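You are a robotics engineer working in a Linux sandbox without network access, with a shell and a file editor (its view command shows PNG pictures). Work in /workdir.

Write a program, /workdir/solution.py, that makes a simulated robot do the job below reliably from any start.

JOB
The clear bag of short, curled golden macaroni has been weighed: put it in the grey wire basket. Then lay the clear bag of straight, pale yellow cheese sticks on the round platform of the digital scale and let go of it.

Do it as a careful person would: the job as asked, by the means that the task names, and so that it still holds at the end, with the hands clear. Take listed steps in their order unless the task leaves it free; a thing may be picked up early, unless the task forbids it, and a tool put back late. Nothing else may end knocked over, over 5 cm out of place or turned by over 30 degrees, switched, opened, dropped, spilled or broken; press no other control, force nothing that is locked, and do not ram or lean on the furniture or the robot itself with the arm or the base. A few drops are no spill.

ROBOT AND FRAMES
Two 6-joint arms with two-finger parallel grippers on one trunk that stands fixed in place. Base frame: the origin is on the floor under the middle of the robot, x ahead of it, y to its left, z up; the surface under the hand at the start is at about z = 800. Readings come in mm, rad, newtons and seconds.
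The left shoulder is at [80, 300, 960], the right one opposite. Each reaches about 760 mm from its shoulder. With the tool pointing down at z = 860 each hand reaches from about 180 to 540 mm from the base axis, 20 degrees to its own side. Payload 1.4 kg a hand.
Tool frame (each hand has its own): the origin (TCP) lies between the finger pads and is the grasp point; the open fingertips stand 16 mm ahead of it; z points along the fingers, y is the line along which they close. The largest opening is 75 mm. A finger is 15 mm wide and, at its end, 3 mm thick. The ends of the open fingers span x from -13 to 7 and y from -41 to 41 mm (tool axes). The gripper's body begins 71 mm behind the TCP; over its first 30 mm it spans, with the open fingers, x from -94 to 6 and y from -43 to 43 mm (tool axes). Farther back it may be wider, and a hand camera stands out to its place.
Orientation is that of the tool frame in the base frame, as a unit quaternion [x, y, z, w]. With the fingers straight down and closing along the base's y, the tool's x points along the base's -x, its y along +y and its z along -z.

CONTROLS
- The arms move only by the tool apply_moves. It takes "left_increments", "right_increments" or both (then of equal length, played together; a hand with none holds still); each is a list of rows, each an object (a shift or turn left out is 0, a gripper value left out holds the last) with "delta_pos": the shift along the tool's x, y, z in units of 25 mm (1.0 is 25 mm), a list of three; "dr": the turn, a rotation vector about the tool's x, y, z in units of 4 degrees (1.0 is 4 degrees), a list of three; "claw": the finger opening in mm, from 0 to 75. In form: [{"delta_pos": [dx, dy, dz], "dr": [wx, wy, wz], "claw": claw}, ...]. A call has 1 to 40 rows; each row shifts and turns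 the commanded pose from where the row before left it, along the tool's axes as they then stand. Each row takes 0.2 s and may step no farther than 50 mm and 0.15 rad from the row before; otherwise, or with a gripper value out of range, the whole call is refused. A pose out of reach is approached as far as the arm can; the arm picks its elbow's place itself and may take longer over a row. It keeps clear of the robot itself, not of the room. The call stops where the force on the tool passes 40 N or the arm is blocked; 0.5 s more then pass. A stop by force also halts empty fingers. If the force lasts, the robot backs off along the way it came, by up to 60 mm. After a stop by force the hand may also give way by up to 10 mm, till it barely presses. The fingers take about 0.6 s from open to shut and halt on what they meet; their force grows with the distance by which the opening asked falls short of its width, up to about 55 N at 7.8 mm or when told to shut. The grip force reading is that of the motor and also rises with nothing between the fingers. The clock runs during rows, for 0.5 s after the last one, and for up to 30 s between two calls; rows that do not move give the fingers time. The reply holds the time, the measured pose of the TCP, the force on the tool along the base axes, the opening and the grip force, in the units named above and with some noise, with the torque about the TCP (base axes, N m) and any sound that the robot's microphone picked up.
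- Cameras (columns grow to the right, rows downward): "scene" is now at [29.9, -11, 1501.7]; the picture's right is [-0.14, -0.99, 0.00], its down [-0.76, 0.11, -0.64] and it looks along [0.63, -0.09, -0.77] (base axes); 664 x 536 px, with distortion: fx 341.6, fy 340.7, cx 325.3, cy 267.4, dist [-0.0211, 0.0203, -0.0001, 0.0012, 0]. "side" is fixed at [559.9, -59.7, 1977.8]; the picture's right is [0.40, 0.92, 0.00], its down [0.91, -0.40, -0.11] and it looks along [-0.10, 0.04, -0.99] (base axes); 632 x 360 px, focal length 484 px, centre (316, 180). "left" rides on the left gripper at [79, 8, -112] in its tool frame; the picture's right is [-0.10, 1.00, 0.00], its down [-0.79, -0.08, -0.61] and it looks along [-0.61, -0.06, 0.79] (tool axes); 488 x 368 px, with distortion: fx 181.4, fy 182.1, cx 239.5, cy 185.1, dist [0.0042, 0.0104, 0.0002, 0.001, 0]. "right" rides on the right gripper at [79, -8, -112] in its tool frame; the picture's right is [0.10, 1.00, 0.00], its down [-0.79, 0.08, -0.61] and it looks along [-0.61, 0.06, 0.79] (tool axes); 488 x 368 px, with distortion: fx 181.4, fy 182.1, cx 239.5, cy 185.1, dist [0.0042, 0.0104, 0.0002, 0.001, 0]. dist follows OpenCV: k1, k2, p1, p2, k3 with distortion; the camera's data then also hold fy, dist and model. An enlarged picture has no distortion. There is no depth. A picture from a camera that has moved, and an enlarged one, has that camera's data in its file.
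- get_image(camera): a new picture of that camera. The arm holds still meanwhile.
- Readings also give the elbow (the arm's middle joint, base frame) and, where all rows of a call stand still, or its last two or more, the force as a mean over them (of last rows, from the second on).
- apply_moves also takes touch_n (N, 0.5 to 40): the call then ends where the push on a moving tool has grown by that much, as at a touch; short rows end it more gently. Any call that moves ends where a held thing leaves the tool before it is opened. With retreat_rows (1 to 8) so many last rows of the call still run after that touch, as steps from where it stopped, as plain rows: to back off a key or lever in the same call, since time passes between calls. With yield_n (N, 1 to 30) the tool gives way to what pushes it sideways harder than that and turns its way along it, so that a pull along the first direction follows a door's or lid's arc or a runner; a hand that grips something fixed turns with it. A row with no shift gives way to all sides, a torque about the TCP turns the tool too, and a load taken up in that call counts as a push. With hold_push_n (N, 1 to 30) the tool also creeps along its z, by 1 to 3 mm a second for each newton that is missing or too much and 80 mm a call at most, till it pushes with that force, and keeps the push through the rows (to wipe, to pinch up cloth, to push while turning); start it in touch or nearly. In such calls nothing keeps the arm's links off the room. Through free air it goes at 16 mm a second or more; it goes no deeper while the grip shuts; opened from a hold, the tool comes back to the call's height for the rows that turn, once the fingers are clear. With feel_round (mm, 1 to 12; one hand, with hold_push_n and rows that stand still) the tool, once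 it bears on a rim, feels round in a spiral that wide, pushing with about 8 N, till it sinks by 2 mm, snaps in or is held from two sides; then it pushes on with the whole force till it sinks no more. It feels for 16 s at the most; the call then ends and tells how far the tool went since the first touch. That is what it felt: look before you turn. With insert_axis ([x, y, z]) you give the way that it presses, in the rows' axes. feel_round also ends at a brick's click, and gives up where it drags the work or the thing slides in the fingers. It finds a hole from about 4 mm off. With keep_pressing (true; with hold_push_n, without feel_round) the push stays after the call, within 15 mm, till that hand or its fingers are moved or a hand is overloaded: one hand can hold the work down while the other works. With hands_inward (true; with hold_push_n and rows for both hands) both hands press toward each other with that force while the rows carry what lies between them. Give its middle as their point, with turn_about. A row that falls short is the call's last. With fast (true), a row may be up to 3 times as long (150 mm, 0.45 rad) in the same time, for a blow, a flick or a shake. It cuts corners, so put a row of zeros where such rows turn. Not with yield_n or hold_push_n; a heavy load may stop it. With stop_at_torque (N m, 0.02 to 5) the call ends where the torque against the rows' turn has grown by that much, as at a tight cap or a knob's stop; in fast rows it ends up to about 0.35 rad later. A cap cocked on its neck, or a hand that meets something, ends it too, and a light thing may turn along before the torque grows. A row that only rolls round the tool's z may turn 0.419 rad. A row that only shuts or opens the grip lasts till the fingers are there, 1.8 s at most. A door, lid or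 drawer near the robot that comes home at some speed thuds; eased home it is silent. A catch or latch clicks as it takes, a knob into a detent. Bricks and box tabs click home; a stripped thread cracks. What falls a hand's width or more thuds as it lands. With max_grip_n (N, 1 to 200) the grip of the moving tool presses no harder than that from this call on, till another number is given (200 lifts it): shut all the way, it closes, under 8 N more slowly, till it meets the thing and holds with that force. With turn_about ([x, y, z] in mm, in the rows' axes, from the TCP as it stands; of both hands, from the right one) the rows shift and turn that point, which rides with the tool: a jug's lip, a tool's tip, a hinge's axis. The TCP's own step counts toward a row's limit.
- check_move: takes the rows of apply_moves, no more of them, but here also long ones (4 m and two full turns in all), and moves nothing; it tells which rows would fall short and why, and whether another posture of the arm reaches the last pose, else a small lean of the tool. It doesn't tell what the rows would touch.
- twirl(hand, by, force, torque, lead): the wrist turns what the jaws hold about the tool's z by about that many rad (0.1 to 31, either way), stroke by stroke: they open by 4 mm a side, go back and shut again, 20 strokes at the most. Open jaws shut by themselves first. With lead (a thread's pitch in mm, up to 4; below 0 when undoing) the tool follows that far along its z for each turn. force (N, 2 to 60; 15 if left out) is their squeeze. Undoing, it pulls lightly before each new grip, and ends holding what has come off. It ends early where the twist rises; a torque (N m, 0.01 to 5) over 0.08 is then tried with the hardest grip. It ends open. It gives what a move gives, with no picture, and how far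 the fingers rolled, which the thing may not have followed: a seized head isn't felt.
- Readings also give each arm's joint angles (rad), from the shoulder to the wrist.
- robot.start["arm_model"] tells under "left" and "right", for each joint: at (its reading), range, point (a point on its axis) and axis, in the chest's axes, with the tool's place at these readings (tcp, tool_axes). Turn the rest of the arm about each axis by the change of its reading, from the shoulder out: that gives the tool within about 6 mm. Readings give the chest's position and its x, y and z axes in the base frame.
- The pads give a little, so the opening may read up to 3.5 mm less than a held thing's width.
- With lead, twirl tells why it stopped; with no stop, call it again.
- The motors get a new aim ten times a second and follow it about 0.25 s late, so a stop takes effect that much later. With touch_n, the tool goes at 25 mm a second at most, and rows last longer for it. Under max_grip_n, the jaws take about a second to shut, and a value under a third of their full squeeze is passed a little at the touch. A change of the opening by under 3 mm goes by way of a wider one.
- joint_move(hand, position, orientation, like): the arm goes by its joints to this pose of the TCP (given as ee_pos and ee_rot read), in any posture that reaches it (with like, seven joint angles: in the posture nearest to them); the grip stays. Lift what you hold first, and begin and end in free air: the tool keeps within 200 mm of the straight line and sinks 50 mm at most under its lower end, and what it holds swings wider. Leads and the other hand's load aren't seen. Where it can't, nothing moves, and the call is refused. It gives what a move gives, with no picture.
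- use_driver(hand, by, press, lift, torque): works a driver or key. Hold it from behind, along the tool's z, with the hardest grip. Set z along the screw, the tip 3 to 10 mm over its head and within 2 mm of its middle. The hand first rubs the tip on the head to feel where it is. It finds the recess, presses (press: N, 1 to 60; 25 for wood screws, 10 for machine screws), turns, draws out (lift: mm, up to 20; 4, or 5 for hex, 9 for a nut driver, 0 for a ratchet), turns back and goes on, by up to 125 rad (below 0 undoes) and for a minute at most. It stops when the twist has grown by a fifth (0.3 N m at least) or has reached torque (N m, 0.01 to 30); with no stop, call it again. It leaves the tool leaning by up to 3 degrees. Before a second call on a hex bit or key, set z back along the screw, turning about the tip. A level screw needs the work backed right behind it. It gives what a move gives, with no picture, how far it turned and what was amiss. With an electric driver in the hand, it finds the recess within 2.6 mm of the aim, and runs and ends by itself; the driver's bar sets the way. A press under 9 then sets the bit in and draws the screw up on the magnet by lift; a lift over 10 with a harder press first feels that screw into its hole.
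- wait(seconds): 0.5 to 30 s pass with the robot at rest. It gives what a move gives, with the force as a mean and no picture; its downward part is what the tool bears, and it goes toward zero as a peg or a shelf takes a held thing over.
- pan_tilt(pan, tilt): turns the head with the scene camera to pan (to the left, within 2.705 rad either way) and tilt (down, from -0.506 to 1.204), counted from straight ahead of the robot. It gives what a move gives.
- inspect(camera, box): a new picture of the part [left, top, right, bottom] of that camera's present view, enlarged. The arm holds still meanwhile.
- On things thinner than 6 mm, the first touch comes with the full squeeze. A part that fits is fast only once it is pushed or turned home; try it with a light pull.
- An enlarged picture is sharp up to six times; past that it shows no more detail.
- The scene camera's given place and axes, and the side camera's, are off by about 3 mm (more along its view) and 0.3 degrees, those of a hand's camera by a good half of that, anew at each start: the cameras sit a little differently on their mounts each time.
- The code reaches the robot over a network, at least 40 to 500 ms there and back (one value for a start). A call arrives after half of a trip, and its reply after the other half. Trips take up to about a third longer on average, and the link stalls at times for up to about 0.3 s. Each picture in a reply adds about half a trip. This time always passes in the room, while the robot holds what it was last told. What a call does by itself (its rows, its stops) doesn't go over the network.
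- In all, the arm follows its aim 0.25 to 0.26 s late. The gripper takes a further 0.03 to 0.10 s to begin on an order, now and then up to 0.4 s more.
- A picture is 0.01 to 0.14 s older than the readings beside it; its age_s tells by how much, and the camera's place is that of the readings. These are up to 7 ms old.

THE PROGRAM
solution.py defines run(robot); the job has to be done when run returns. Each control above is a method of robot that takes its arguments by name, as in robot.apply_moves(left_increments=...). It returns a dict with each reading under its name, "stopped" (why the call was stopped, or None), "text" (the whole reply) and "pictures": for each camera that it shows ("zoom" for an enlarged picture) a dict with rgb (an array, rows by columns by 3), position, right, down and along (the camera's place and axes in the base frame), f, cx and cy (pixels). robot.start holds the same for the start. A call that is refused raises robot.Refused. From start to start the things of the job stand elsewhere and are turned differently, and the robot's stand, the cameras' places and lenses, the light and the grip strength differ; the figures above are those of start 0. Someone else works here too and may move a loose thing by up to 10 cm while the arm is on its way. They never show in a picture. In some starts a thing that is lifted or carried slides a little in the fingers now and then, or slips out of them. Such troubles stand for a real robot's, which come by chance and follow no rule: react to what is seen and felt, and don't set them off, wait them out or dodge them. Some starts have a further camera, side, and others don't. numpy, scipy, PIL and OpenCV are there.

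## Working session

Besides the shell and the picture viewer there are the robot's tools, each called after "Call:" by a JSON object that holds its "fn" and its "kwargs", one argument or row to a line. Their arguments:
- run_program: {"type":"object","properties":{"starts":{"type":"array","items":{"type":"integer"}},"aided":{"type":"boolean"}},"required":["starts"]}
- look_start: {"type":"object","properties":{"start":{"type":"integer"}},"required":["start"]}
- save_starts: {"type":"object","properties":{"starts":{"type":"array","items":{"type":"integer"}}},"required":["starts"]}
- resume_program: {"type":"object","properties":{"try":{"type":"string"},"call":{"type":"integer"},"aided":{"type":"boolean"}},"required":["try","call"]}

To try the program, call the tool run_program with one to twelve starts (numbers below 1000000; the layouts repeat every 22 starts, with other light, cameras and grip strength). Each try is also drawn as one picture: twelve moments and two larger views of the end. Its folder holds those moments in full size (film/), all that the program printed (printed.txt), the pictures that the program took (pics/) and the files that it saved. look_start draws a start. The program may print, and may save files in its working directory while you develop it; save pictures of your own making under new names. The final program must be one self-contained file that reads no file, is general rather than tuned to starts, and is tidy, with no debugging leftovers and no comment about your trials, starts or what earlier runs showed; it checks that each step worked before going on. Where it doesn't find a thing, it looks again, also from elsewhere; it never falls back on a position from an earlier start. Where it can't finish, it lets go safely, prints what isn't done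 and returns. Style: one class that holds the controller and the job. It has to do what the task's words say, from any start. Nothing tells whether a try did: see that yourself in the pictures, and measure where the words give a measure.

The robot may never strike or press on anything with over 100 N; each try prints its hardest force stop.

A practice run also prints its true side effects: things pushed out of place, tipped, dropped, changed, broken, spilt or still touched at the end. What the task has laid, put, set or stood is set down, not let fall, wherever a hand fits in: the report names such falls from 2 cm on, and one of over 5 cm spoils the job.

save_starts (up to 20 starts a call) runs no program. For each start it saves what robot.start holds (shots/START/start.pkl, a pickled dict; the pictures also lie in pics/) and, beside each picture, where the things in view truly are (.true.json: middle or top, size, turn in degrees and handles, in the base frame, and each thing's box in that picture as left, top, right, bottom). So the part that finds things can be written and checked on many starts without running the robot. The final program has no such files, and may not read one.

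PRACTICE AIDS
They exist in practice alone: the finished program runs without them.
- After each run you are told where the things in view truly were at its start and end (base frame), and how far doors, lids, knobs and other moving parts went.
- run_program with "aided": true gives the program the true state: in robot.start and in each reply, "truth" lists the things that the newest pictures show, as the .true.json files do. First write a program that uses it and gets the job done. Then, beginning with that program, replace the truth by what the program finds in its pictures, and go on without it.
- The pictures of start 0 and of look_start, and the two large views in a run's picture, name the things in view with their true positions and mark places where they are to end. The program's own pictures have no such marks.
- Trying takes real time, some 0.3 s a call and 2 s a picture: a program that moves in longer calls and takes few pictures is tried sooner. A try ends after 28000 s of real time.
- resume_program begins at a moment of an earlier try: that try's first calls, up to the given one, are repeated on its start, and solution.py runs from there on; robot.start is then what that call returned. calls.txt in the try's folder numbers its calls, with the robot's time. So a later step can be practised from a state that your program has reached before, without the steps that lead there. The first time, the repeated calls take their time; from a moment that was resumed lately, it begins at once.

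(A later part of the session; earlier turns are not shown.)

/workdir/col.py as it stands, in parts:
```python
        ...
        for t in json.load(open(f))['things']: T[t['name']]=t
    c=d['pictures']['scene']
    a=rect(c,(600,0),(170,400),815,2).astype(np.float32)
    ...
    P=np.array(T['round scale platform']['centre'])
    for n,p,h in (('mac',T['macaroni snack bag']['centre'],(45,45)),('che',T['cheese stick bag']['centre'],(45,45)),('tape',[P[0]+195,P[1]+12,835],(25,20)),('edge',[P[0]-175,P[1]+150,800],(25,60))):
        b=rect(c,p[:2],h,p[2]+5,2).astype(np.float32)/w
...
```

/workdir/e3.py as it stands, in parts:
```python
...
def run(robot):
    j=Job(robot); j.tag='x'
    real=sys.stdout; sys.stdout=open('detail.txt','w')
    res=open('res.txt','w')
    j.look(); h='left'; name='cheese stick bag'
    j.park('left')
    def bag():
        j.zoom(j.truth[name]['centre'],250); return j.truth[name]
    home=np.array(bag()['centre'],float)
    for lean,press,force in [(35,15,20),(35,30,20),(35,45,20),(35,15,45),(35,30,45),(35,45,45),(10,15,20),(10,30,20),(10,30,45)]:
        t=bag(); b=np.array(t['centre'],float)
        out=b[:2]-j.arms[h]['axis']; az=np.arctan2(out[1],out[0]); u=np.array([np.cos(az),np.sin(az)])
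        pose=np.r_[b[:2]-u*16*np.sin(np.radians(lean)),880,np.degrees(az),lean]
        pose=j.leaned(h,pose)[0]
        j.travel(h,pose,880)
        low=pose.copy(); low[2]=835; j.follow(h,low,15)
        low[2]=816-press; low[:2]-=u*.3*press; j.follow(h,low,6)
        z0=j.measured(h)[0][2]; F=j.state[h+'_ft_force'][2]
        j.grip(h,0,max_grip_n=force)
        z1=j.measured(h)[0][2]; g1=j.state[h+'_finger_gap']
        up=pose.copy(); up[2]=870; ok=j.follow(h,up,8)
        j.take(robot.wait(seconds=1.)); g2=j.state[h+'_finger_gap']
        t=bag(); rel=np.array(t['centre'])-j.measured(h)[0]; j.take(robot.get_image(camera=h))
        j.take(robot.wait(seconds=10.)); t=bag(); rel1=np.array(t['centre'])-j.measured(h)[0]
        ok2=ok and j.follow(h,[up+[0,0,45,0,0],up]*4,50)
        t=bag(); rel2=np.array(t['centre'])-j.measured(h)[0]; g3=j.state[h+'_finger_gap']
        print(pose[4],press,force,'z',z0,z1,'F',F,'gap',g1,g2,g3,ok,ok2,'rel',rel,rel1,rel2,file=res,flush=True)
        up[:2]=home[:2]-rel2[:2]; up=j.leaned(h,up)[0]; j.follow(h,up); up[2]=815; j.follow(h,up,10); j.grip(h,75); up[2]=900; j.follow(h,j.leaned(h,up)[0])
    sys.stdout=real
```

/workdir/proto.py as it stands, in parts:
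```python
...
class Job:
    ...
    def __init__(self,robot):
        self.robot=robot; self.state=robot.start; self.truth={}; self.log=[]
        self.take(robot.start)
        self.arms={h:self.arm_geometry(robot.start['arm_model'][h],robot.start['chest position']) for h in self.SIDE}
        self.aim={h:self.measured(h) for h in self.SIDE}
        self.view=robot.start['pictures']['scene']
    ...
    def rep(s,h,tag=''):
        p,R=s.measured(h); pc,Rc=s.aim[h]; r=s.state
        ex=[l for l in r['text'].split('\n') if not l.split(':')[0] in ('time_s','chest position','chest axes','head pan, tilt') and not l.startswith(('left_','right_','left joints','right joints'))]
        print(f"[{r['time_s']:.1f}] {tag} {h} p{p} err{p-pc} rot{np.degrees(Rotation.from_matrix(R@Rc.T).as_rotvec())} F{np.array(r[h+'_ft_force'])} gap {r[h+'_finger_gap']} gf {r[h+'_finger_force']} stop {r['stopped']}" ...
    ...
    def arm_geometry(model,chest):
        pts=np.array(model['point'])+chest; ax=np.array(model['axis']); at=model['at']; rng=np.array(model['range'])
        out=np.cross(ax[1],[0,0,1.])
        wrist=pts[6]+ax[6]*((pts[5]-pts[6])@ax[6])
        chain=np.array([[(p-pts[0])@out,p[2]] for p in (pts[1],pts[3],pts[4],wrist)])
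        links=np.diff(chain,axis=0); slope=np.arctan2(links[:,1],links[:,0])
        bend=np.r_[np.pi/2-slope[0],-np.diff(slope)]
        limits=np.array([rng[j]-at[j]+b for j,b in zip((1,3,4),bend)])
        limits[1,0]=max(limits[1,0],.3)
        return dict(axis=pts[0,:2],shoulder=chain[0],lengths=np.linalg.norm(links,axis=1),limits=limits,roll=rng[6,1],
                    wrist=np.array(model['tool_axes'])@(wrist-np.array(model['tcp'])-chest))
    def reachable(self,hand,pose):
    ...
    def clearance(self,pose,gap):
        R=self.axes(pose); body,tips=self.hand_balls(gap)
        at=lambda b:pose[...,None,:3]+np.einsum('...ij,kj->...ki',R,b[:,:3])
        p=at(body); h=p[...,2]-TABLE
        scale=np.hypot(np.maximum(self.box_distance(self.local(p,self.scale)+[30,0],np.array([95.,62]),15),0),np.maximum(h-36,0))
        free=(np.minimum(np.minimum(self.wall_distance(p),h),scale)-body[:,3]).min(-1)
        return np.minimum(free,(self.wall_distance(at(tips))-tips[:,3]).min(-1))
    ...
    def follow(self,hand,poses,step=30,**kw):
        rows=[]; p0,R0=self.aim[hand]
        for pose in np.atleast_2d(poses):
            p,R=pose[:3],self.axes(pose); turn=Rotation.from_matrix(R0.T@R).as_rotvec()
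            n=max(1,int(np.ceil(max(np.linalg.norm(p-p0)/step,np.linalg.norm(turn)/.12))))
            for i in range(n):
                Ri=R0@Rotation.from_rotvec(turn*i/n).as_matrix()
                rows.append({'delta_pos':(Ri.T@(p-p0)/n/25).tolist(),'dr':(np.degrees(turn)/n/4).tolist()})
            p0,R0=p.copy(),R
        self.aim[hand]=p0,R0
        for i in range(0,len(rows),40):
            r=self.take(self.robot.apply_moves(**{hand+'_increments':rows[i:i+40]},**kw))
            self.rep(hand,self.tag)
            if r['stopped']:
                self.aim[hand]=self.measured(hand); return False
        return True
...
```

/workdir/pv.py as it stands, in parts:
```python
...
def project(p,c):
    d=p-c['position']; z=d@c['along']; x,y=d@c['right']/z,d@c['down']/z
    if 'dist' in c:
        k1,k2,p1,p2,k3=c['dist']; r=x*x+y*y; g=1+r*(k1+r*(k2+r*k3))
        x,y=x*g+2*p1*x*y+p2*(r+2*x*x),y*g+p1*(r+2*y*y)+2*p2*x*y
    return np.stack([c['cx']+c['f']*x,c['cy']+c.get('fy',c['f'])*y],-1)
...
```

```bash
cd /workdir; cat > main.py <<'E'
"""Put the macaroni bag in the wire basket, then lay the cheese stick bag on the scale.

Lengths are in mm and angles in degrees, in the base frame.
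A hand pose is [x, y, z, heading, lean, roll]: the fingers lean from straight down toward
the heading, and at roll 0 they close along a level line.
A frame is [x, y, turn]: the scale's lies in its platform, the basket's in its middle.
"""
import cv2
import numpy as np
from scipy.spatial.transform import Rotation


class BagWeigher:
    SIDE = {"left": 1, "right": -1}
    MACARONI, CHEESE = "macaroni bag", "cheese stick bag"
    HUE = {MACARONI: 45.0, CHEESE: 50.0}

    TABLE = 800.0
    PLATFORM = TABLE + 36
    PANEL = TABLE + 28
    BASKET_FLOOR = TABLE + 5
    RIM = TABLE + 147
    BAG_TOP = 20.0
    WORK_MIDDLE, WORK_HALF = np.array([570.0, 0.0]), np.array([270.0, 540.0])

    OPEN, FINGERTIP, GRIP_N = 75.0, 16.0, 30.0
    HIGH = RIM + 90
    ATTEMPTS = 7

    class Unfinished(Exception):
        """The job cannot be taken any farther."""

    def __init__(self, robot):
        self.robot = robot
        self.state = robot.start
        self.arms = {hand: self.arm_geometry(robot.start["arm_model"][hand]) for hand in self.SIDE}
        self.command = {hand: self.measured(hand) for hand in self.SIDE}
        self.pose = {hand: np.r_[place, np.degrees(np.arctan2(-axes[0, 1], axes[1, 1])), 0, 0]
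                     for hand, (place, axes) in self.command.items()}
        self.views = dict(robot.start["pictures"])
        self.white = {}
        self.hue = dict(self.HUE)
        self.scale = self.basket = None
        self.carrier = None

    # ------------------------------------------------------------------ geometry

    @staticmethod
    def unit(angle):
        return np.stack([np.cos(np.radians(angle)), np.sin(np.radians(angle))], -1)

    def to_frame(self, points, frame):
        offset = points[..., :2] - frame[:2]
        return np.stack([offset @ self.unit(frame[2]), offset @ self.unit(frame[2] + 90)], -1)

    def from_frame(self, points, frame):
        return frame[:2] + points @ self.unit(frame[2] + np.array([0, 90]))

    @staticmethod
    def outline_distance(points, half, corner):
        """Distance to a rounded rectangle about the origin, negative inside it."""
        beyond = np.abs(points) - half + corner
        return np.linalg.norm(np.maximum(beyond, 0), axis=-1) + np.minimum(beyond.max(-1), 0) - corner

    def basket_half(self, z):
        """Half length and half width of the basket's tapering wall at height z."""
        share = np.clip((np.asarray(z) - self.TABLE) / (self.RIM - self.TABLE), 0, 1)
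        return np.array([137.0, 97.0]) + 9.5 * share[..., None]

    def outside_basket(self, points):
        return self.outline_distance(self.to_frame(points, self.basket), self.basket_half(points[..., 2]), 22)

    def outside_scale(self, points):
        return self.outline_distance(self.to_frame(points, self.scale) + [32, 0], np.array([96, 62]), 15)

    def support(self, place):
        """Height of the surface under a place."""
        if self.outside_scale(place) < 0:
            return self.PLATFORM
        if self.outside_basket(np.r_[place[:2], self.TABLE]) < 0:
            return self.BASKET_FLOOR
        return self.TABLE

    # ------------------------------------------------------------------ reach and clearance

    def arm_geometry(self, model):
        """Link lengths and limits of an arm, in the upright plane that it works in."""
        chest = np.array(self.state["chest position"])
        points, axes, limits = np.array(model["point"]) + chest, np.array(model["axis"]), np.array(model["range"])
        wrist = points[6] + axes[6] * ((points[5] - points[6]) @ axes[6])
        outward = np.cross(axes[1], [0, 0, 1])
        chain = np.array([[(p - points[0]) @ outward, p[2]] for p in (points[1], points[3], points[4], wrist)])
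        links = np.diff(chain, axis=0)
        bends = -np.diff(np.r_[np.pi / 2, np.arctan2(links[:, 1], links[:, 0])])
        bend_limits = np.array([limits[j] - model["at"][j] + bend for j, bend in zip((1, 3, 4), bends)])
        bend_limits[1, 0] = max(bend_limits[1, 0], 0.3)
        return {"pivot": points[0, :2], "shoulder": chain[0], "lengths": np.linalg.norm(links, axis=1),
                "bend limits": bend_limits + [0.06, -0.06], "roll limit": limits[6, 1] - 0.2,
                "wrist": np.array(model["tool_axes"]) @ (wrist - chest - model["tcp"])}

    @staticmethod
    def tool_axes(poses):
        heading, lean, roll = np.moveaxis(np.radians(poses[..., 3:]), -1, 0)
        z = np.stack([np.cos(heading) * np.sin(lean), np.sin(heading) * np.sin(lean), -np.cos(lean)], -1)
        level = np.stack([-np.sin(heading), np.cos(heading), np.zeros_like(heading)], -1)
        y = level * np.cos(roll)[..., None] + np.cross(z, level) * np.sin(roll)[..., None]
        return np.stack([np.cross(y, z), y, z], -1)

    def bearing(self, hand, place):
        out = place[:2] - self.arms[hand]["pivot"]
        return np.degrees(np.arctan2(out[1], out[0]))

    def reachable(self, hand, poses):
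        arm, axes = self.arms[hand], self.tool_axes(poses)
        upper, fore, last = arm["lengths"]
        wrist = poses[..., :3] + axes @ arm["wrist"]
        out = wrist[..., :2] - arm["pivot"]
        radius = np.linalg.norm(out, axis=-1)
        out = out / radius[..., None]
        slope = np.arctan2(axes[..., 2, 2], (axes[..., :2, 2] * out).sum(-1))
        ahead = radius - last * np.cos(slope) - arm["shoulder"][0]
        above = wrist[..., 2] - last * np.sin(slope) - arm["shoulder"][1]
        elbow = np.arccos(np.clip((ahead ** 2 + above ** 2 - upper ** 2 - fore ** 2) / (2 * upper * fore), -1, 1))
        rise = np.arctan2(above, ahead) + np.arctan2(fore * np.sin(elbow), upper + fore * np.cos(elbow))
        bends = np.stack([np.pi / 2 - rise, elbow, rise - elbow - slope], -1)
        roll_cos = (axes[..., :2, 0] * out).sum(-1) * np.sin(slope) - axes[..., 2, 0] * np.cos(slope)
        within = (bends > arm["bend limits"][:, 0]) & (bends < arm["bend limits"][:, 1])
        return within.all(-1) & (roll_cos > np.cos(arm["roll limit"]))

    def leaned(self, hand, poses):
        """The poses with the least added lean that brings them in reach, and where that works."""
        added = np.arange(0.0, 72, 2)
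        trials = np.repeat(poses[..., None, :], len(added), -2)
        trials[..., 4] += added
        good = self.reachable(hand, trials) & (trials[..., 4] <= 75)
        result = poses.copy()
        result[..., 4] += added[good.argmax(-1)]
        return result, good.any(-1)

    def clearance(self, poses, gap):
        """Room between the hand, as a set of balls, and the table, scale and basket."""
        balls = [(85, 0, -120, 22), (45, 0, -130, 12), (-44, 0, -125, 38), (-44, 0, -166, 42), (-44, 0, -215, 50)]
        for side in (-1, 1):
            balls += [(x, side * 30, -84, 16) for x in (-80, -44, -8)]
            balls += [(x, side * (gap / 2 + 14), -64, 16) for x in (-80, -44, -8)]
        fingers = [(x, side * (gap / 2 + 3), z, 10) for side in (-1, 1) for x, z in ((-3, 6), (-8, -15), (-35, -38))]
        balls = np.array(balls + fingers, float)
        points = poses[..., None, :3] + np.einsum("...ij,kj->...ki", self.tool_axes(poses), balls[:, :3])
        z = points[..., 2]
        basket = np.hypot(self.outside_basket(points), np.maximum(z - self.RIM, 0)) - 3
        scale = np.hypot(np.maximum(self.outside_scale(points), 0), np.maximum(z - self.PLATFORM, 0))
        below = np.minimum(scale, z - self.TABLE)
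        below[..., -len(fingers):] = np.inf
        return (np.minimum(basket, below) - balls[:, 3]).min(-1)

    def plan_descent(self, hand, spots, costs, surface, top, gap, rolls=(0,), most_lean=50):
        """The best upright way from the top down to fingertips on one of the spots, or None."""
        turns, rolls = np.meshgrid(np.arange(-75, 76, 7.5), rolls)
        turns, rolls = turns.ravel(), rolls.ravel()
        bottom = surface + self.FINGERTIP
        heights = np.linspace(top, bottom, int((top - bottom) / 20) + 2)
        poses = np.zeros((len(spots), len(turns), len(heights), 6))
        poses[..., :2] = spots[:, None, None]
        poses[..., 2] = heights
        poses[..., 3] = self.bearing(hand, spots.mean(0)) + turns[:, None]
        poses[..., 5] = rolls[:, None]
        lean = self.leaned(hand, poses[:, :, -1])[0][..., 4]
        poses[..., :2] -= (self.FINGERTIP * np.sin(np.radians(lean))[..., None] * self.unit(poses[:, :, 0, 3]))[:, :, None]
        poses, good = self.leaned(hand, poses)
        low = heights <= bottom + 50
        poses[:, :, low, 4] = poses[:, :, low, 4].max(-1, keepdims=True)
        room, lean = self.clearance(poses, gap).min(-1), poses[:, :, -1, 4]
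        score = np.minimum(room, 30) - 0.3 * lean - 0.05 * np.abs(turns) - costs[:, None]
        score[~good.all(-1) | (room < 3) | (lean > most_lean)] = -np.inf
        best = np.unravel_index(score.argmax(), score.shape)
        return poses[best] if np.isfinite(score[best]) else None

    # ------------------------------------------------------------------ motion

    def measured(self, hand):
        return np.array(self.state[hand + "_ee_pos"], float), Rotation.from_quat(self.state[hand + "_ee_rot"]).as_matrix()

    def send(self, hand, rows, **options):
        """Plays rows; if they are cut short, the command starts again from where the hand is."""
        self.state = self.robot.apply_moves(**{hand + "_increments": rows}, **options)
        if self.state["stopped"] or "out of reach" in self.state["text"]:
            self.command[hand] = self.measured(hand)
            self.pose[hand][:3] = self.command[hand][0]
            return False
        return True

    def follow(self, hand, poses, step):
        """Goes through the poses at no more than step mm a row; tells whether it got there."""
        poses = np.atleast_2d(poses)
        place, axes = self.command[hand]
        rows = []
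        for pose, goal_axes in zip(poses, self.tool_axes(poses)):
            shift, turn = pose[:3] - place, Rotation.from_matrix(axes.T @ goal_axes).as_rotvec()
            count = int(max(np.linalg.norm(shift) / step, np.linalg.norm(turn) / 0.11)) + 1
            for i in range(count):
                row_axes = axes @ Rotation.from_rotvec(turn * i / count).as_matrix()
                rows.append({"delta_pos": (shift @ row_axes / count / 25).tolist(),
                             "dr": (np.degrees(turn) / count / 4).tolist()})
            place, axes = pose[:3].copy(), goal_axes
        passed = np.vstack([self.pose[hand], poses])
        self.command[hand], self.pose[hand] = (place, axes), poses[-1].copy()
        for first in range(0, len(rows), 40):
            if not self.send(hand, rows[first:first + 40]):
                nearest = np.linalg.norm(passed[:, :3] - self.pose[hand][:3], axis=1).argmin()
                self.pose[hand][3:] = passed[nearest, 3:]
                return False
        return True

    def line(self, hand, start, end):
        """Reachable poses along a straight line, without its start."""
        count = int(max(np.linalg.norm(end[:3] - start[:3]) / 35, np.abs(end[3:] - start[3:]).max() / 6)) + 1
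        return self.leaned(hand, np.linspace(start, end, count + 1)[1:])[0]

    def travel(self, hand, goal, lowest):
        """Up, across and down to the goal, as low as leaves room for the hand and its load."""
        here, gap = self.pose[hand], self.state[hand + "_finger_gap"]
        for height in np.r_[np.arange(lowest, self.HIGH, 30), self.HIGH]:
            up, over = here.copy(), goal.copy()
            up[2], over[2] = max(height, here[2]), max(height, goal[2])
            across = self.line(hand, up, over)
            if height < self.HIGH:
                needed = min(25, self.clearance(np.array([up, over]), gap).min()) - 1
                load_room = np.abs(self.outside_basket(across)).min() if self.carrier else np.inf
                if self.clearance(across, gap).min() >= needed and load_room > 75:
                    break
        return self.follow(hand, np.vstack([self.line(hand, here, up), across, self.line(hand, over, goal)]), 36)

    def park(self, hand):
        """Takes a hand high and aside, out of the head camera's view of the work."""
        side = self.SIDE[hand]
        goal = self.leaned(hand, np.array([300, side * 420, self.HIGH, side * 20, 10, 0], float))[0]
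        for _ in range(3):
            if np.allclose(self.pose[hand], goal) or self.travel(hand, goal, self.HIGH):
                return
        raise self.Unfinished(f"the {hand} arm is blocked")

    def set_grip(self, hand, opening):
        for _ in range(2):
            if self.send(hand, [{"claw": opening}] * 2, max_grip_n=self.GRIP_N):
                return

    def touch_down(self, hand, way, surface, force):
        """Follows a way down, then feels for the surface and presses on it with that force.

        The soft arm lags the command in proportion to the push, and the hand yields sideways,
        which the command makes up for. Tells whether the surface was met where it should be.
        """
        goal = way[-1]
        pose = goal.copy()
        pose[2] += 28
        if not self.follow(hand, np.vstack([way[way[:, 2] > pose[2] + 10], pose]), 22):
            return False
        while pose[2] > surface - 60:
            before, axes = self.measured(hand)
            lean = np.degrees(np.arctan2(axes[:2, 2] @ self.unit(goal[3]), -axes[2, 2]))
            pose[:2] = goal[:2] + np.clip(pose[:2] - goal[:2] - 0.5 * (before[:2] - goal[:2]), -18, 18)
            pose[4] = goal[4] + np.clip(pose[4] - goal[4] - 0.5 * (lean - goal[4]), -5, 0)
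            pose[2] -= 7
            pose = self.leaned(hand, pose)[0]
            if not self.follow(hand, pose, 5):
                return False
            z, push = self.measured(hand)[0][2], self.state[hand + "_ft_force"][2]
            lag, stalled = z - pose[2], before[2] - z < 3
            if (stalled and lag > 16 and push >= force) or lag > 20 + 3 * force or (lag > 12 and push > force + 5):
                return z < goal[2] + 45
        return False

    def rise(self, hand, way, height, step):
        """Goes back up a way as far as that height."""
        upward = way[::-1]
        return self.follow(hand, upward[(upward[:, 2] > self.pose[hand][2]) & (upward[:, 2] <= height + 1)], step)

    # ------------------------------------------------------------------ pictures

    @staticmethod
    def camera_matrix(picture):
        lens = np.array([[picture["f"], 0, picture["cx"]], [0, picture["f"], picture["cy"]], [0, 0, 1]])
        return lens @ np.array([picture["right"], picture["down"], picture["along"]])

    def turn_head(self, pan):
        self.state = self.robot.pan_tilt(pan=pan, tilt=0.9)
        self.views["scene"] = self.robot.get_image(camera="scene")["pictures"]["scene"]

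    def look(self, point, radius, camera="scene"):
        """An enlarged, white-balanced picture of the surroundings of a point."""
        view = self.views[camera]
        height, width = view["rgb"].shape[:2]
        u, v, depth = self.camera_matrix(view) @ (point - view["position"])
        half = np.minimum(view["f"] * radius / depth * np.array([1, height / width]), [width / 2, height / 2])
        middle = np.clip([u / depth, v / depth], half, [width, height] - half)
        box = [int(edge) for edge in np.r_[middle - half, middle + half]]
        picture = dict(self.robot.inspect(camera=camera, box=box)["pictures"]["zoom"])
        picture["rgb"] = cv2.GaussianBlur(picture["rgb"].astype(np.float32), (0, 0), 0.6)
        if camera not in self.white:
            self.white[camera] = self.table_white(picture)
        picture["rgb"] /= self.white[camera]
        return picture

    def flatten(self, picture, frame, half, z, pitch):
        """The level plane at height z as seen from above: rows along the frame's x, columns along its y."""
        corner = np.r_[self.from_frame(-half, frame), z] - picture["position"]
        plane = np.column_stack([np.r_[self.unit(frame[2] + 90) * pitch, 0], np.r_[self.unit(frame[2]) * pitch, 0], corner])
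        rows, columns = (2 * half / pitch).astype(int) + 1
        return cv2.warpPerspective(picture["rgb"], self.camera_matrix(picture) @ plane, (columns, rows),
                                   flags=cv2.INTER_LINEAR | cv2.WARP_INVERSE_MAP)

    def table_white(self, picture):
        pixels = self.flatten(picture, np.r_[self.WORK_MIDDLE + [30, 0], 0], np.array([170, 400]), self.TABLE, 4)
        pixels = pixels.reshape(-1, 3)
        pale = pixels[(pixels.min(1) > 0.7 * pixels.max(1)) & (pixels.max(1) < 252)]
        if len(pale) < 100:
            return np.full(3, 255, np.float32)
        return np.median(pale[pale.sum(1) >= np.median(pale.sum(1))], axis=0)

    # ------------------------------------------------------------------ finding things

    def best_frame(self, picture, likeness, middle, half, turns, pitch):
        """The frame within half of the middle at which the likeness peaks, and that peak."""
        best, found = -np.inf, None
        for turn in turns:
            frame = np.r_[middle, turn]
            span = np.ceil(np.abs(self.unit(turn + np.array([0, 90]))) @ half / pitch) * pitch
            scores = likeness(picture, frame, span, pitch)
            peak = np.unravel_index(scores.argmax(), scores.shape)
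            if scores[peak] > best:
                best, found = scores[peak], np.r_[self.from_frame(np.array(peak) * pitch - span, frame), turn]
        return found, best

    def scale_likeness(self, picture, frame, span, pitch):
        """Correlation with the scale's dark panel, its display and its red and blue keys."""
        half = np.array([24, 60])
        points = np.moveaxis(np.mgrid[-24:25:pitch, -60:61:pitch], 0, -1)
        template = np.full(points.shape[:2] + (3,), 0.95, np.float32)
        for y, size, colour in ((0, (17, 56.5), (0.25, 0.31, 0.36)), (24.5, (11, 25), (0.68, 0.8, 0.7)),
                                (-19, (9, 8.5), (1.0, 0.5, 0.58)), (-42, (9, 8.5), (0.58, 0.74, 0.86))):
            inside = np.clip(0.5 - self.outline_distance(points - [0, y], np.array(size), 3) / pitch, 0, 1)
            template += inside[..., None] * (np.array(colour) - template)
        panel = np.r_[self.from_frame(np.array([-100, 0]), frame), frame[2]]
        seen = np.clip(self.flatten(picture, panel, span + half, self.PANEL, pitch), 0.2, 1.1)
        stress_colour = (3 * np.eye(3) - 2 / 3).astype(np.float32)
        return cv2.matchTemplate(cv2.transform(seen, stress_colour), cv2.transform(template, stress_colour),
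                                 cv2.TM_CCOEFF_NORMED)

    def basket_likeness(self, picture, frame, span, pitch):
        """How much of the basket's five wire rings shows as thin dark lines."""
        margin, levels = 160 // pitch, np.linspace(self.TABLE + 3, self.RIM, 5)
        rows, columns = (2 * span / pitch).astype(int) + 1
        total = np.zeros((rows, columns), np.float32)
        grey = dict(picture, rgb=picture["rgb"][..., 2])
        for z in levels:
            plane = np.log(self.flatten(grey, frame, span + margin * pitch, z, pitch) + 0.1)
            half = np.round(self.basket_half(z) / pitch).astype(int)
            for axis in (0, 1):
                beside = np.minimum(np.roll(plane, 6 // pitch, axis), np.roll(plane, -6 // pitch, axis))
                length = 2 * (half[1 - axis] - 20 // pitch) + 1
                lines = cv2.blur(np.clip((beside - plane) / 0.12, 0, 1), (length, 1) if axis == 0 else (1, length))
                for side in (-1, 1):
                    row, column = margin + side * half[axis] * np.eye(2, dtype=int)[axis]
                    total += lines[row:row + rows, column:column + columns]
        return total / (4 * len(levels))

    def find_scale(self, picture, middle, half):
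        frame, _ = self.best_frame(picture, self.scale_likeness, middle, half, np.arange(-180, 180, 6), 4)
        frame, score = self.best_frame(picture, self.scale_likeness, frame[:2], np.array([16, 16]),
                                       frame[2] + np.arange(-7, 7.5), 1)
        return frame if score > 0.55 else None

    def find_basket(self, picture, middle, half):
        frame, _ = self.best_frame(picture, self.basket_likeness, middle, half, np.arange(-90, 90, 3), 3)
        frame, score = self.best_frame(picture, self.basket_likeness, frame[:2], np.array([10, 10]),
                                       frame[2] + np.arange(-3, 3.5), 1)
        return frame if score > 0.3 else None

    @staticmethod
    def snack_colour(rgb):
        """Where a white-balanced picture has the yellow of the snacks, with hue and saturation."""
        hue, saturation, value = cv2.split(cv2.cvtColor(rgb, cv2.COLOR_RGB2HSV))
        return (hue > 39.5) & (hue < 58) & (saturation > 0.27) & (value > 0.25), hue, saturation

    def find_bags(self, picture):
        """Bag-sized patches of snack pieces, each with its middle, outline, area, hue and support."""
        frame, z, pitch = np.r_[self.WORK_MIDDLE, 0], self.TABLE + self.BAG_TOP, 2
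        yellow, hue, saturation = self.snack_colour(self.flatten(picture, frame, self.WORK_HALF, z, pitch))
        disc = cv2.getStructuringElement(cv2.MORPH_ELLIPSE, (9, 9))
        solid = cv2.morphologyEx(yellow.astype(np.uint8), cv2.MORPH_OPEN, np.ones((2, 2), np.uint8))
        solid = cv2.morphologyEx(cv2.morphologyEx(solid, cv2.MORPH_CLOSE, disc), cv2.MORPH_OPEN, disc)
        count, labels = cv2.connectedComponents(cv2.dilate(solid, disc))
        eye, bags = picture["position"], []
        for label in range(1, count):
            patch = (labels == label) & yellow
            area = patch.sum() * pitch ** 2
            if not 1200 < area < 15000 or np.median(saturation[patch]) > 0.57:
                continue
            points = np.argwhere(patch) * pitch + self.WORK_MIDDLE - self.WORK_HALF
            raised = eye[:2] + (points - eye[:2]) * (eye[2] - self.PLATFORM - self.BAG_TOP) / (eye[2] - z)
            if self.support(raised.mean(0)) == self.PLATFORM:
                points = raised
            outline = cv2.convexHull(points.astype(np.float32))
            moments = cv2.moments(outline)
            middle = np.array([moments["m10"], moments["m01"]]) / moments["m00"]
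            bags.append({"middle": middle, "outline": outline[:, 0], "area": area,
                         "hue": float(np.median(hue[patch])), "support": self.support(middle)})
        return bags

    def pick_out(self, name, bags):
        """The named bag: the macaroni is the more golden, the cheese sticks the paler yellow."""
        bags = sorted(bags, key=lambda bag: -bag["area"])[:2]
        if len(bags) == 2 and abs(bags[0]["hue"] - bags[1]["hue"]) > 2:
            return (min if name == self.MACARONI else max)(bags, key=lambda bag: bag["hue"])
        for bag in bags:
            if min(self.hue, key=lambda kind: abs(self.hue[kind] - bag["hue"])) == name:
                return bag
        return None

    def survey(self, name):
        """With the hands aside, finds the scale, the basket and the named bag."""
        for hand in self.SIDE:
            self.park(hand)
        middle = np.r_[self.WORK_MIDDLE, self.TABLE]
        looks = [("scene", 0, 0, 540), ("scene", 0, 0, 400), ("scene", 0.3, 250, 420), ("scene", -0.3, -250, 420)]
        if "side" in self.views:
            looks.append(("side", 0, 0, 700))
        scale = basket = bag = None
        for camera, pan, aside, radius in looks:
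            if abs(self.state["head pan, tilt"][0] - pan) > 0.05:
                self.turn_head(pan)
            picture = self.look(middle + [0, aside, 0], radius, camera)
            if scale is None:
                scale = self.find_scale(picture, self.WORK_MIDDLE, self.WORK_HALF - 80)
            if basket is None:
                basket = self.find_basket(picture, self.WORK_MIDDLE, self.WORK_HALF - 100)
            if scale is not None and basket is not None:
                self.scale, self.basket = scale, basket
                bag = self.pick_out(name, self.find_bags(picture))
                if bag is not None:
                    break
        if abs(self.state["head pan, tilt"][0]) > 0.05:
            self.turn_head(0)
        if bag is None:
            missing = "scale" if scale is None else "basket" if basket is None else name
            raise self.Unfinished(f"the {missing} is nowhere to be seen")
        self.hue[name] = bag["hue"]
        return bag

    def still_there(self, bag):
        """Whether all that now shows of a bag lies within its outline."""
        picture = self.look(np.r_[bag["middle"], bag["support"]], 260)
        for seen in self.find_bags(picture):
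            inside = min(cv2.pointPolygonTest(bag["outline"], point.tolist(), True) for point in seen["outline"])
            if inside > -12:
                return True
        return False

    def holding(self, hand):
        """Whether the shut fingers stand apart, or the hand's camera sees snacks at their tips."""
        if self.state[hand + "_finger_gap"] > 1.0:
            return True
        picture = self.robot.get_image(camera=hand)["pictures"][hand]
        place, axes = self.measured(hand)
        u, v, depth = self.camera_matrix(picture) @ (place + self.FINGERTIP * axes[:, 2] - picture["position"])
        rgb = picture["rgb"].astype(np.float32)
        pale = rgb[(rgb.min(2) > 0.7 * rgb.max(2)) & (rgb.sum(2) > np.median(rgb.sum(2)))]
        yellow = self.snack_colour(rgb / np.median(pale, axis=0))[0]
        rows, columns = np.indices(yellow.shape)
        near = np.hypot(columns - u / depth, rows - v / depth) < picture["f"] * 35 / depth
        return yellow[near].mean() > 0.15

    # ------------------------------------------------------------------ the job

    def in_place(self, name, bag):
        if name == self.MACARONI:
            outline = np.column_stack([bag["outline"], np.full(len(bag["outline"]), self.RIM)])
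            return bag["support"] == self.BASKET_FLOOR and self.outside_basket(outline).max() < 25
        return bag["support"] == self.PLATFORM and np.linalg.norm(bag["middle"] - self.scale[:2]) < 27

    def plan_pinch(self, hand, bag):
        offsets = np.array([[0, 0]] + [r * self.unit(a) for r in (12, 24) for a in range(0, 360, 45)])
        costs = 0.03 * (offsets ** 2).sum(1)
        top = self.HIGH if bag["support"] == self.BASKET_FLOOR else bag["support"] + 130
        most_lean = 50 if bag["support"] == self.PLATFORM else 38
        return self.plan_descent(hand, bag["middle"] + offsets, costs, bag["support"], top, self.OPEN, most_lean=most_lean)

    def plan_release(self, hand, name):
        if name == self.CHEESE:
            return self.plan_descent(hand, self.scale[None, :2], np.zeros(1), self.PLATFORM, self.PLATFORM + 90,
                                     self.OPEN, most_lean=58)
        offsets = np.array([(x, y) for x in range(-60, 61, 15) for y in (-20, 0, 20)], float)
        return self.plan_descent(hand, self.from_frame(offsets, self.basket), np.linalg.norm(offsets * [0.1, 0.2], axis=1),
                                 self.BASKET_FLOOR, self.HIGH, self.OPEN)

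    def draw_nearer(self, hand, bag):
        """Slides a bag that lies too far off for a pinch nearer, with the shut fingertips on it."""
        inward = self.bearing(hand, bag["middle"]) + 180
        spots = bag["middle"] + np.outer([0, 15, 30], self.unit(inward))
        way = self.plan_descent(hand, spots, np.array([0, 3, 8]), self.TABLE, self.TABLE + 110, 0, (-90, 90), 56)
        if way is None or bag["support"] != self.TABLE:
            raise self.Unfinished("the bag lies out of reach")

        def merit(turn):
            track = bag["middle"] + np.outer([40, 70, 100], self.unit(inward + turn))
            track = np.column_stack([track, np.full(len(track), self.TABLE)])
            return min(80, self.outside_scale(track).min(), self.outside_basket(track).min()) - 0.1 * abs(turn)

        pull = 100 * self.unit(inward + max(range(-60, 61, 15), key=merit))
        self.set_grip(hand, 0)
        if self.travel(hand, way[0], self.TABLE + 130) and self.touch_down(hand, way, self.TABLE, 4):
            self.follow(hand, self.pose[hand] + np.r_[pull, 0, 0, 0, 0], 8)

    def pick_up(self, hand, name, bag, way, trust):
        """Presses the open fingers on the bag, pinches it and lifts it a little."""
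        self.set_grip(hand, self.OPEN)
        if not self.travel(hand, way[0], self.HIGH - 60):
            return False
        if not trust and not self.still_there(bag):
            return False
        if not self.touch_down(hand, way, bag["support"], 8):
            self.rise(hand, way, way[0, 2], 15)
            return False
        self.set_grip(hand, 0)
        self.carrier = hand
        self.rise(hand, way, bag["support"] + 70, 8)
        if self.state[hand + "_finger_gap"] > 1.0:
            return True
        self.let_go(hand, way, bag["support"])
        return False

    def let_go(self, hand, way, surface):
        """Sets the load down at the foot of a way, opens and backs out."""
        down = way[way[:, 2] < self.pose[hand][2] + 1]
        landed = self.touch_down(hand, down if len(down) else way[-1:], surface, 0)
        if landed:
            eased = way[-1].copy()
            eased[2] = self.measured(hand)[0][2] - 6
            self.follow(hand, eased, 6)
            self.set_grip(hand, self.OPEN)
            self.carrier = None
        self.rise(hand, way, way[0, 2], 14)
        return landed

    def deliver(self, hand, name):
        """Carries the held bag over its place, makes sure the place is still there and sets it down."""
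        for _ in range(5):
            way = self.plan_release(hand, name)
            if way is None:
                raise self.Unfinished(f"the place for the {name} is out of reach")
            arrived = self.travel(hand, way[0], self.PLATFORM + 90)
            if not self.holding(hand):
                print(f"The {name} slipped from the fingers; looking for it again.")
                self.carrier = None
                return
            surface = self.BASKET_FLOOR if name == self.MACARONI else self.PLATFORM
            if arrived and not self.place_has_moved(name) and self.let_go(hand, way, surface):
                return
        raise self.Unfinished(f"the {name} could not be set down in its place")

    def place_has_moved(self, name):
        """Looks at the bag's place anew and keeps what it finds."""
        known, find = (self.basket, self.find_basket) if name == self.MACARONI else (self.scale, self.find_scale)
        seen = find(self.look(np.r_[known[:2], self.PLATFORM], 340), known[:2], np.array([120, 120]))
        if seen is None:
            return False
        moved = np.linalg.norm(seen[:2] - known[:2]) > 10 or abs(np.sin(np.radians(seen[2] - known[2]))) > 0.1
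        if moved:
            known[:] = seen
        return moved

    def put_away(self, name):
        """Brings one bag to its place; tells whether it had to be moved."""
        last = None
        for attempt in range(self.ATTEMPTS + 1):
            bag = self.survey(name)
            if self.in_place(name, bag):
                return attempt > 0
            if attempt == self.ATTEMPTS:
                break
            hands = sorted(self.SIDE, key=lambda hand: np.linalg.norm(bag["middle"] - self.arms[hand]["pivot"]))
            hands = [hand for hand in hands if self.plan_release(hand, name) is not None]
            if not hands:
                raise self.Unfinished(f"the place for the {name} is out of reach")
            hand = hands[0]
            way = self.plan_pinch(hand, bag)
            unmoved = last is not None and np.linalg.norm(bag["middle"] - last) < 8
            last = bag["middle"]
            if way is None:
                self.draw_nearer(hand, bag)
            elif self.pick_up(hand, name, bag, way, unmoved):
                self.deliver(hand, name)
        raise self.Unfinished(f"the {name} does not lie in its place")

    def give_up(self):
        """Lays a held bag on what is under it, opens the hand and takes both hands away."""
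        hand = self.carrier
        if hand:
            here = self.pose[hand]
            foot = np.r_[here[:2], self.support(here[:2]) + self.FINGERTIP, here[3:]]
            if not self.let_go(hand, np.vstack([here, self.line(hand, here, foot)]), foot[2] - self.FINGERTIP):
                self.set_grip(hand, self.OPEN)
        for hand in self.SIDE:
            self.park(hand)

    def run(self):
        todo = "put the macaroni bag in the basket and lay the cheese stick bag on the scale"
        try:
            self.turn_head(0)
            self.put_away(self.MACARONI)
            todo = "lay the cheese stick bag on the scale"
            self.put_away(self.CHEESE)
            print("Done: the macaroni bag is in the basket and the cheese stick bag lies on the scale.")
        except (self.Unfinished, self.robot.Refused) as trouble:
            print(f"Not done: {todo} ({trouble}).")
            self.give_up()


def run(robot):
    BagWeigher(robot).run()
E
cat > tperc.py <<'E'
import pickle,glob,json,sys,time,numpy as np,cv2
from main import BagWeigher
np.set_printoptions(precision=1,suppress=True,linewidth=170)
class Rb: pass
class J(BagWeigher):
    def best_frame(s,*a):
        f,sc=super().best_frame(*a); s.sc=sc; return f,sc
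def prep(j,c,cam='scene'):
    p=dict(c); p['rgb']=cv2.GaussianBlur(c['rgb'].astype(np.float32),(0,0),.6)
    if cam not in j.white: j.white[cam]=j.table_white(p)
    p['rgb']/=j.white[cam]; return p
def evalpic(j,p,T,wide=True):
    o=''; S=np.r_[T['round scale platform']['centre'][:2],T['digital scale']['yaw']+90]; B=np.r_[T['delivery basket']['centre'][:2],T['delivery basket']['yaw']]
    t=time.time(); f=j.find_scale(p,j.WORK_MIDDLE,j.WORK_HALF-80) if wide else j.find_scale(p,S[:2]+30,np.array([120,120])); o+=f'scale {None if f is None else f-S} {j.sc:.2f} {time.time()-t:.1f}s '
    t=time.time(); f=j.find_basket(p,j.WORK_MIDDLE,j.WORK_HALF-100) if wide else j.find_basket(p,B[:2]+30,np.array([120,120])); o+=f'basket {None if f is None else f-B} {j.sc:.2f} {time.time()-t:.1f}s'
    j.scale,j.basket=S,B
    for b in j.find_bags(p):
        n=min(('macaroni snack bag','cheese stick bag'),key=lambda n:np.linalg.norm(b['middle']-T[n]['centre'][:2]))
        o+=f" |{n[:3]} {b['middle']-T[n]['centre'][:2]} A{b['area']} h{b['hue']:.1f} z{b['support']:.0f}"
    return o
if __name__=='__main__':
    for s in range(0,22,3):
        rb=Rb(); rb.start=pickle.load(open(f'shots/{s}/start.pkl','rb')); j=J(rb); T={}
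        for f in glob.glob(f'shots/{s}/pics/*.true.json'):
            for t in json.load(open(f))['things']: T[t['name']]=t
        print(s,evalpic(j,prep(j,rb.start['pictures']['scene']),T))
    for r in ('006_start1','006_start12'):
        L=pickle.load(open(f'runs/{r}/log.pkl','rb')); j=J(rb); T={}
        for e in L:
            for t in e['truth'] or []: T[t['name']]=t
            if e['cam']=='zoom' and e['tag'] in('survey','hover maca','over basket','hover chee','over scale','end'):
                print(r[4:],e['tag'],evalpic(j,prep(j,e['pic']),T,e['pic']['f']<700))
E
python3 tperc.py
```

```text
0 scale [4. 3. 0.] 0.89 0.5s basket [3. 4. 0.] 0.54 0.4s |mac [-7.7  0.6] A10772 h45.6 z836 |che [  9.7 -18.7] A7748 h50.0 z800
3 scale [-2. -2.  0.] 0.87 0.4s basket [-4. -2.  0.] 0.46 0.5s |che [-18.4 -28.3] A2340 h49.0 z800 |mac [-18.  -11.2] A9792 h45.4 z836
6 scale [-4. -3.  0.] 0.86 0.5s basket [-5.9  1.5  0. ] 0.33 0.4s |che [-10.4 -26.8] A7312 h49.8 z800 |mac [-21.9 -11.2] A9832 h45.6 z836
9 scale [4. 3. 0.] 0.83 0.5s basket [3. 5. 0.] 0.35 0.4s |mac [-14.8  -5.8] A9880 h45.2 z836 |che [-22.8  -4.4] A6680 h50.0 z800
12 scale [8. 0. 0.] 0.89 0.5s basket [ 8. -1.  0.] 0.39 0.4s |mac [-8.4 -8.6] A10240 h45.3 z836 |che [-17.5   0.4] A6824 h49.8 z800
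15 scale [-3.  2.  0.] 0.86 0.5s basket None 0.28 0.4s |mac [-15.3  -0. ] A10332 h45.9 z836 |che [10.2 -2.1] A7976 h50.3 z800
18 scale [-1.  1.  0.] 0.86 0.5s basket None 0.28 0.4s |mac [-18.4  -7.8] A9380 h45.5 z836 |che [-27.6  -1.9] A6052 h50.2 z800
21 scale [6. 3. 0.] 0.82 0.4s basket None 0.26 0.4s |che [19.5 10. ] A7656 h49.7 z800 |mac [-11.   -4.8] A9460 h45.2 z836
start1 survey scale [-2.  3.  0.] 0.87 0.4s basket [-3.  7.  0.] 0.46 0.4s |che [  9.4 -14.2] A7632 h49.2 z800 |mac [-13.5   1.6] A10448 h44.9 z836
start1 hover maca scale [-2.  2.  0.] 0.83 0.1s basket None 0.20 0.2s |che [  9.9 -14.4] A7580 h49.2 z800 |mac [-13.8   0.8] A10584 h44.5 z836
start1 over basket scale [-1.  3.  1.] 0.88 0.1s basket [-2.  7.  0.] 0.40 0.2s |mac [ 184.5 -105.1] A12068 h44.1 z800
start1 hover chee scale [-2.  1.  0.] 0.76 0.1s basket None 0.12 0.2s |che [  9.8 -14.4] A7576 h49.3 z800
start1 over scale scale [-2.  3.  1.] 0.87 0.1s basket None 0.24 0.2s |mac [ 0.5 20.2] A5228 h44.6 z805 |che [108.2 -34.3] A3068 h47.8 z800
start1 end scale [-1.  2.  0.] 0.87 0.4s basket [-4.  7.  0.] 0.44 0.4s |mac [-4.5  6.9] A7440 h45.0 z805 |che [-1.1 -8.1] A7184 h49.1 z836
start1 end scale [-2.  3.  1.] 0.88 0.1s basket None 0.17 0.2s |che [-1.2 -8.6] A7196 h49.1 z836
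start12 survey scale [8. 0. 0.] 0.89 0.4s basket [ 7. -1.  0.] 0.50 0.4s |mac [-2.2 -1.5] A11032 h45.1 z836 |che [-17.1   3.2] A6988 h49.8 z800
start12 hover maca scale [7. 0. 0.] 0.87 0.1s basket None 0.22 0.2s |mac [-2.4 -1.6] A11196 h44.7 z836 |che [-16.7   2.4] A7020 h49.7 z800
start12 over basket scale [8. 1. 0.] 0.90 0.1s basket [ 7. -1.  0.] 0.48 0.2s |mac [ 180.8 -110.5] A11740 h44.2 z800 |mac [235.9 -43.4] A2100 h44.1 z800
start12 hover chee scale None 0.49 0.1s basket None 0.11 0.2s |che [-16.9   2.9] A6984 h49.8 z800
start12 over scale scale [8. 1. 0.] 0.90 0.1s basket None 0.28 0.2s |mac [-14.3  21.9] A2848 h44.5 z805 |mac [50.2 10.9] A1344 h45.2 z805
start12 end scale [ 7. -1.  0.] 0.90 0.4s basket [7. 0. 0.] 0.48 0.4s |mac [4.1 0.5] A8144 h45.3 z805 |che [-12.9   1.9] A6184 h49.5 z800
start12 end scale [ 6. -1.  0.] 0.89 0.1s basket None 0.14 0.2s
```

```bash
cd /workdir; cat > dev.py <<'E'

import pickle, sys, inspect as _inspect
np.set_printoptions(precision=1,suppress=True,linewidth=200)
class Spy:
    def __init__(s,robot):
        s.robot=robot; s.start=robot.start; s.Refused=robot.Refused; s.log=[]; s.f=open('detail.txt','w'); s.job=None; s.T={}; s.n=0
        s.see(robot.start)
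    def see(s,r):
        for t in r.get('truth') or []:
            n=t['name']
            if n[:4] in('maca','chee','deli','digi'):
                c=np.array(t['centre']); o=s.T.get(n)
                if o is None or np.linalg.norm(c-o)>6:
                    s.T[n]=c; print('      T',n[:4],c,t.get('yaw',''),'lowcorner %d top %d'%(min(k[2] for k in t['corners']),t['top_z']) if 'corners' in t else '',file=s.f)
    def __getattr__(s,name):
        def call(**kw):
            r=getattr(s.robot,name)(**kw); s.n+=1
            tag='/'.join([f.function for f in _inspect.stack(0)[1:7] if f.function not in('send','follow','run','put_away','<module>')][:2][::-1])
            for k,v in r.get('pictures',{}).items(): s.log.append(dict(cam=k,pic=v,truth=r.get('truth'),tag=tag,n=s.n))
            if name=='apply_moves':
                h='left' if 'left_increments' in kw else 'right'; pc=s.job.command[h][0]; p=np.array(r[h+'_ee_pos'])
                print(f"{s.n} [{r['time_s']:.0f}] {tag} {h[0]} p{p} e{p-pc} ori{s.job.pose[h][3:]} F{np.array(r[h+'_ft_force']).round().astype(int)} gap {r[h+'_finger_gap']} gf {r[h+'_finger_force']}",(r['stopped'] or '')[:110],'OUTOFREACH' if 'out of reach' in r['text'] else '',[l for l in r['text'].split('\n') if 'sound' in l or 'hear' in l] or '',file=s.f,flush=True)
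            else: print(s.n,name,tag,file=s.f)
            s.see(r); return r
        return call
def run(robot):
    spy=Spy(robot); j=BagWeigher(spy); spy.job=j
    def wrap(n):
        fn=getattr(j,n)
        def g(*a,**k):
            r=fn(*a,**k)
            sh=lambda r:{a:(round(b,1) if isinstance(b,float) else b) for a,b in r.items() if a!='outline'} if isinstance(r,dict) else r
            txt=r
            if n=='plan_descent' and r is not None: txt=f'{r[0]} {r[-1]} room {j.clearance(r,a[5]).min():.0f}'
            if n=='best_frame':
                if a[-1]!=1: return r
                txt=(r[0],round(float(r[1]),2))
            if n=='find_bags': txt=[sh(b) for b in r]
            print('    >',n,sh(txt),file=spy.f,flush=True); return r
        setattr(j,n,g)
    for n in('plan_descent','best_frame','find_bags','still_there','holding','in_place','touch_down','place_has_moved','pick_up'): wrap(n)
    try: j.run()
    finally: pickle.dump(spy.log,open('log.pkl','wb'))
E
cat main.py dev.py > solution.py
```

```text
(no output)
```

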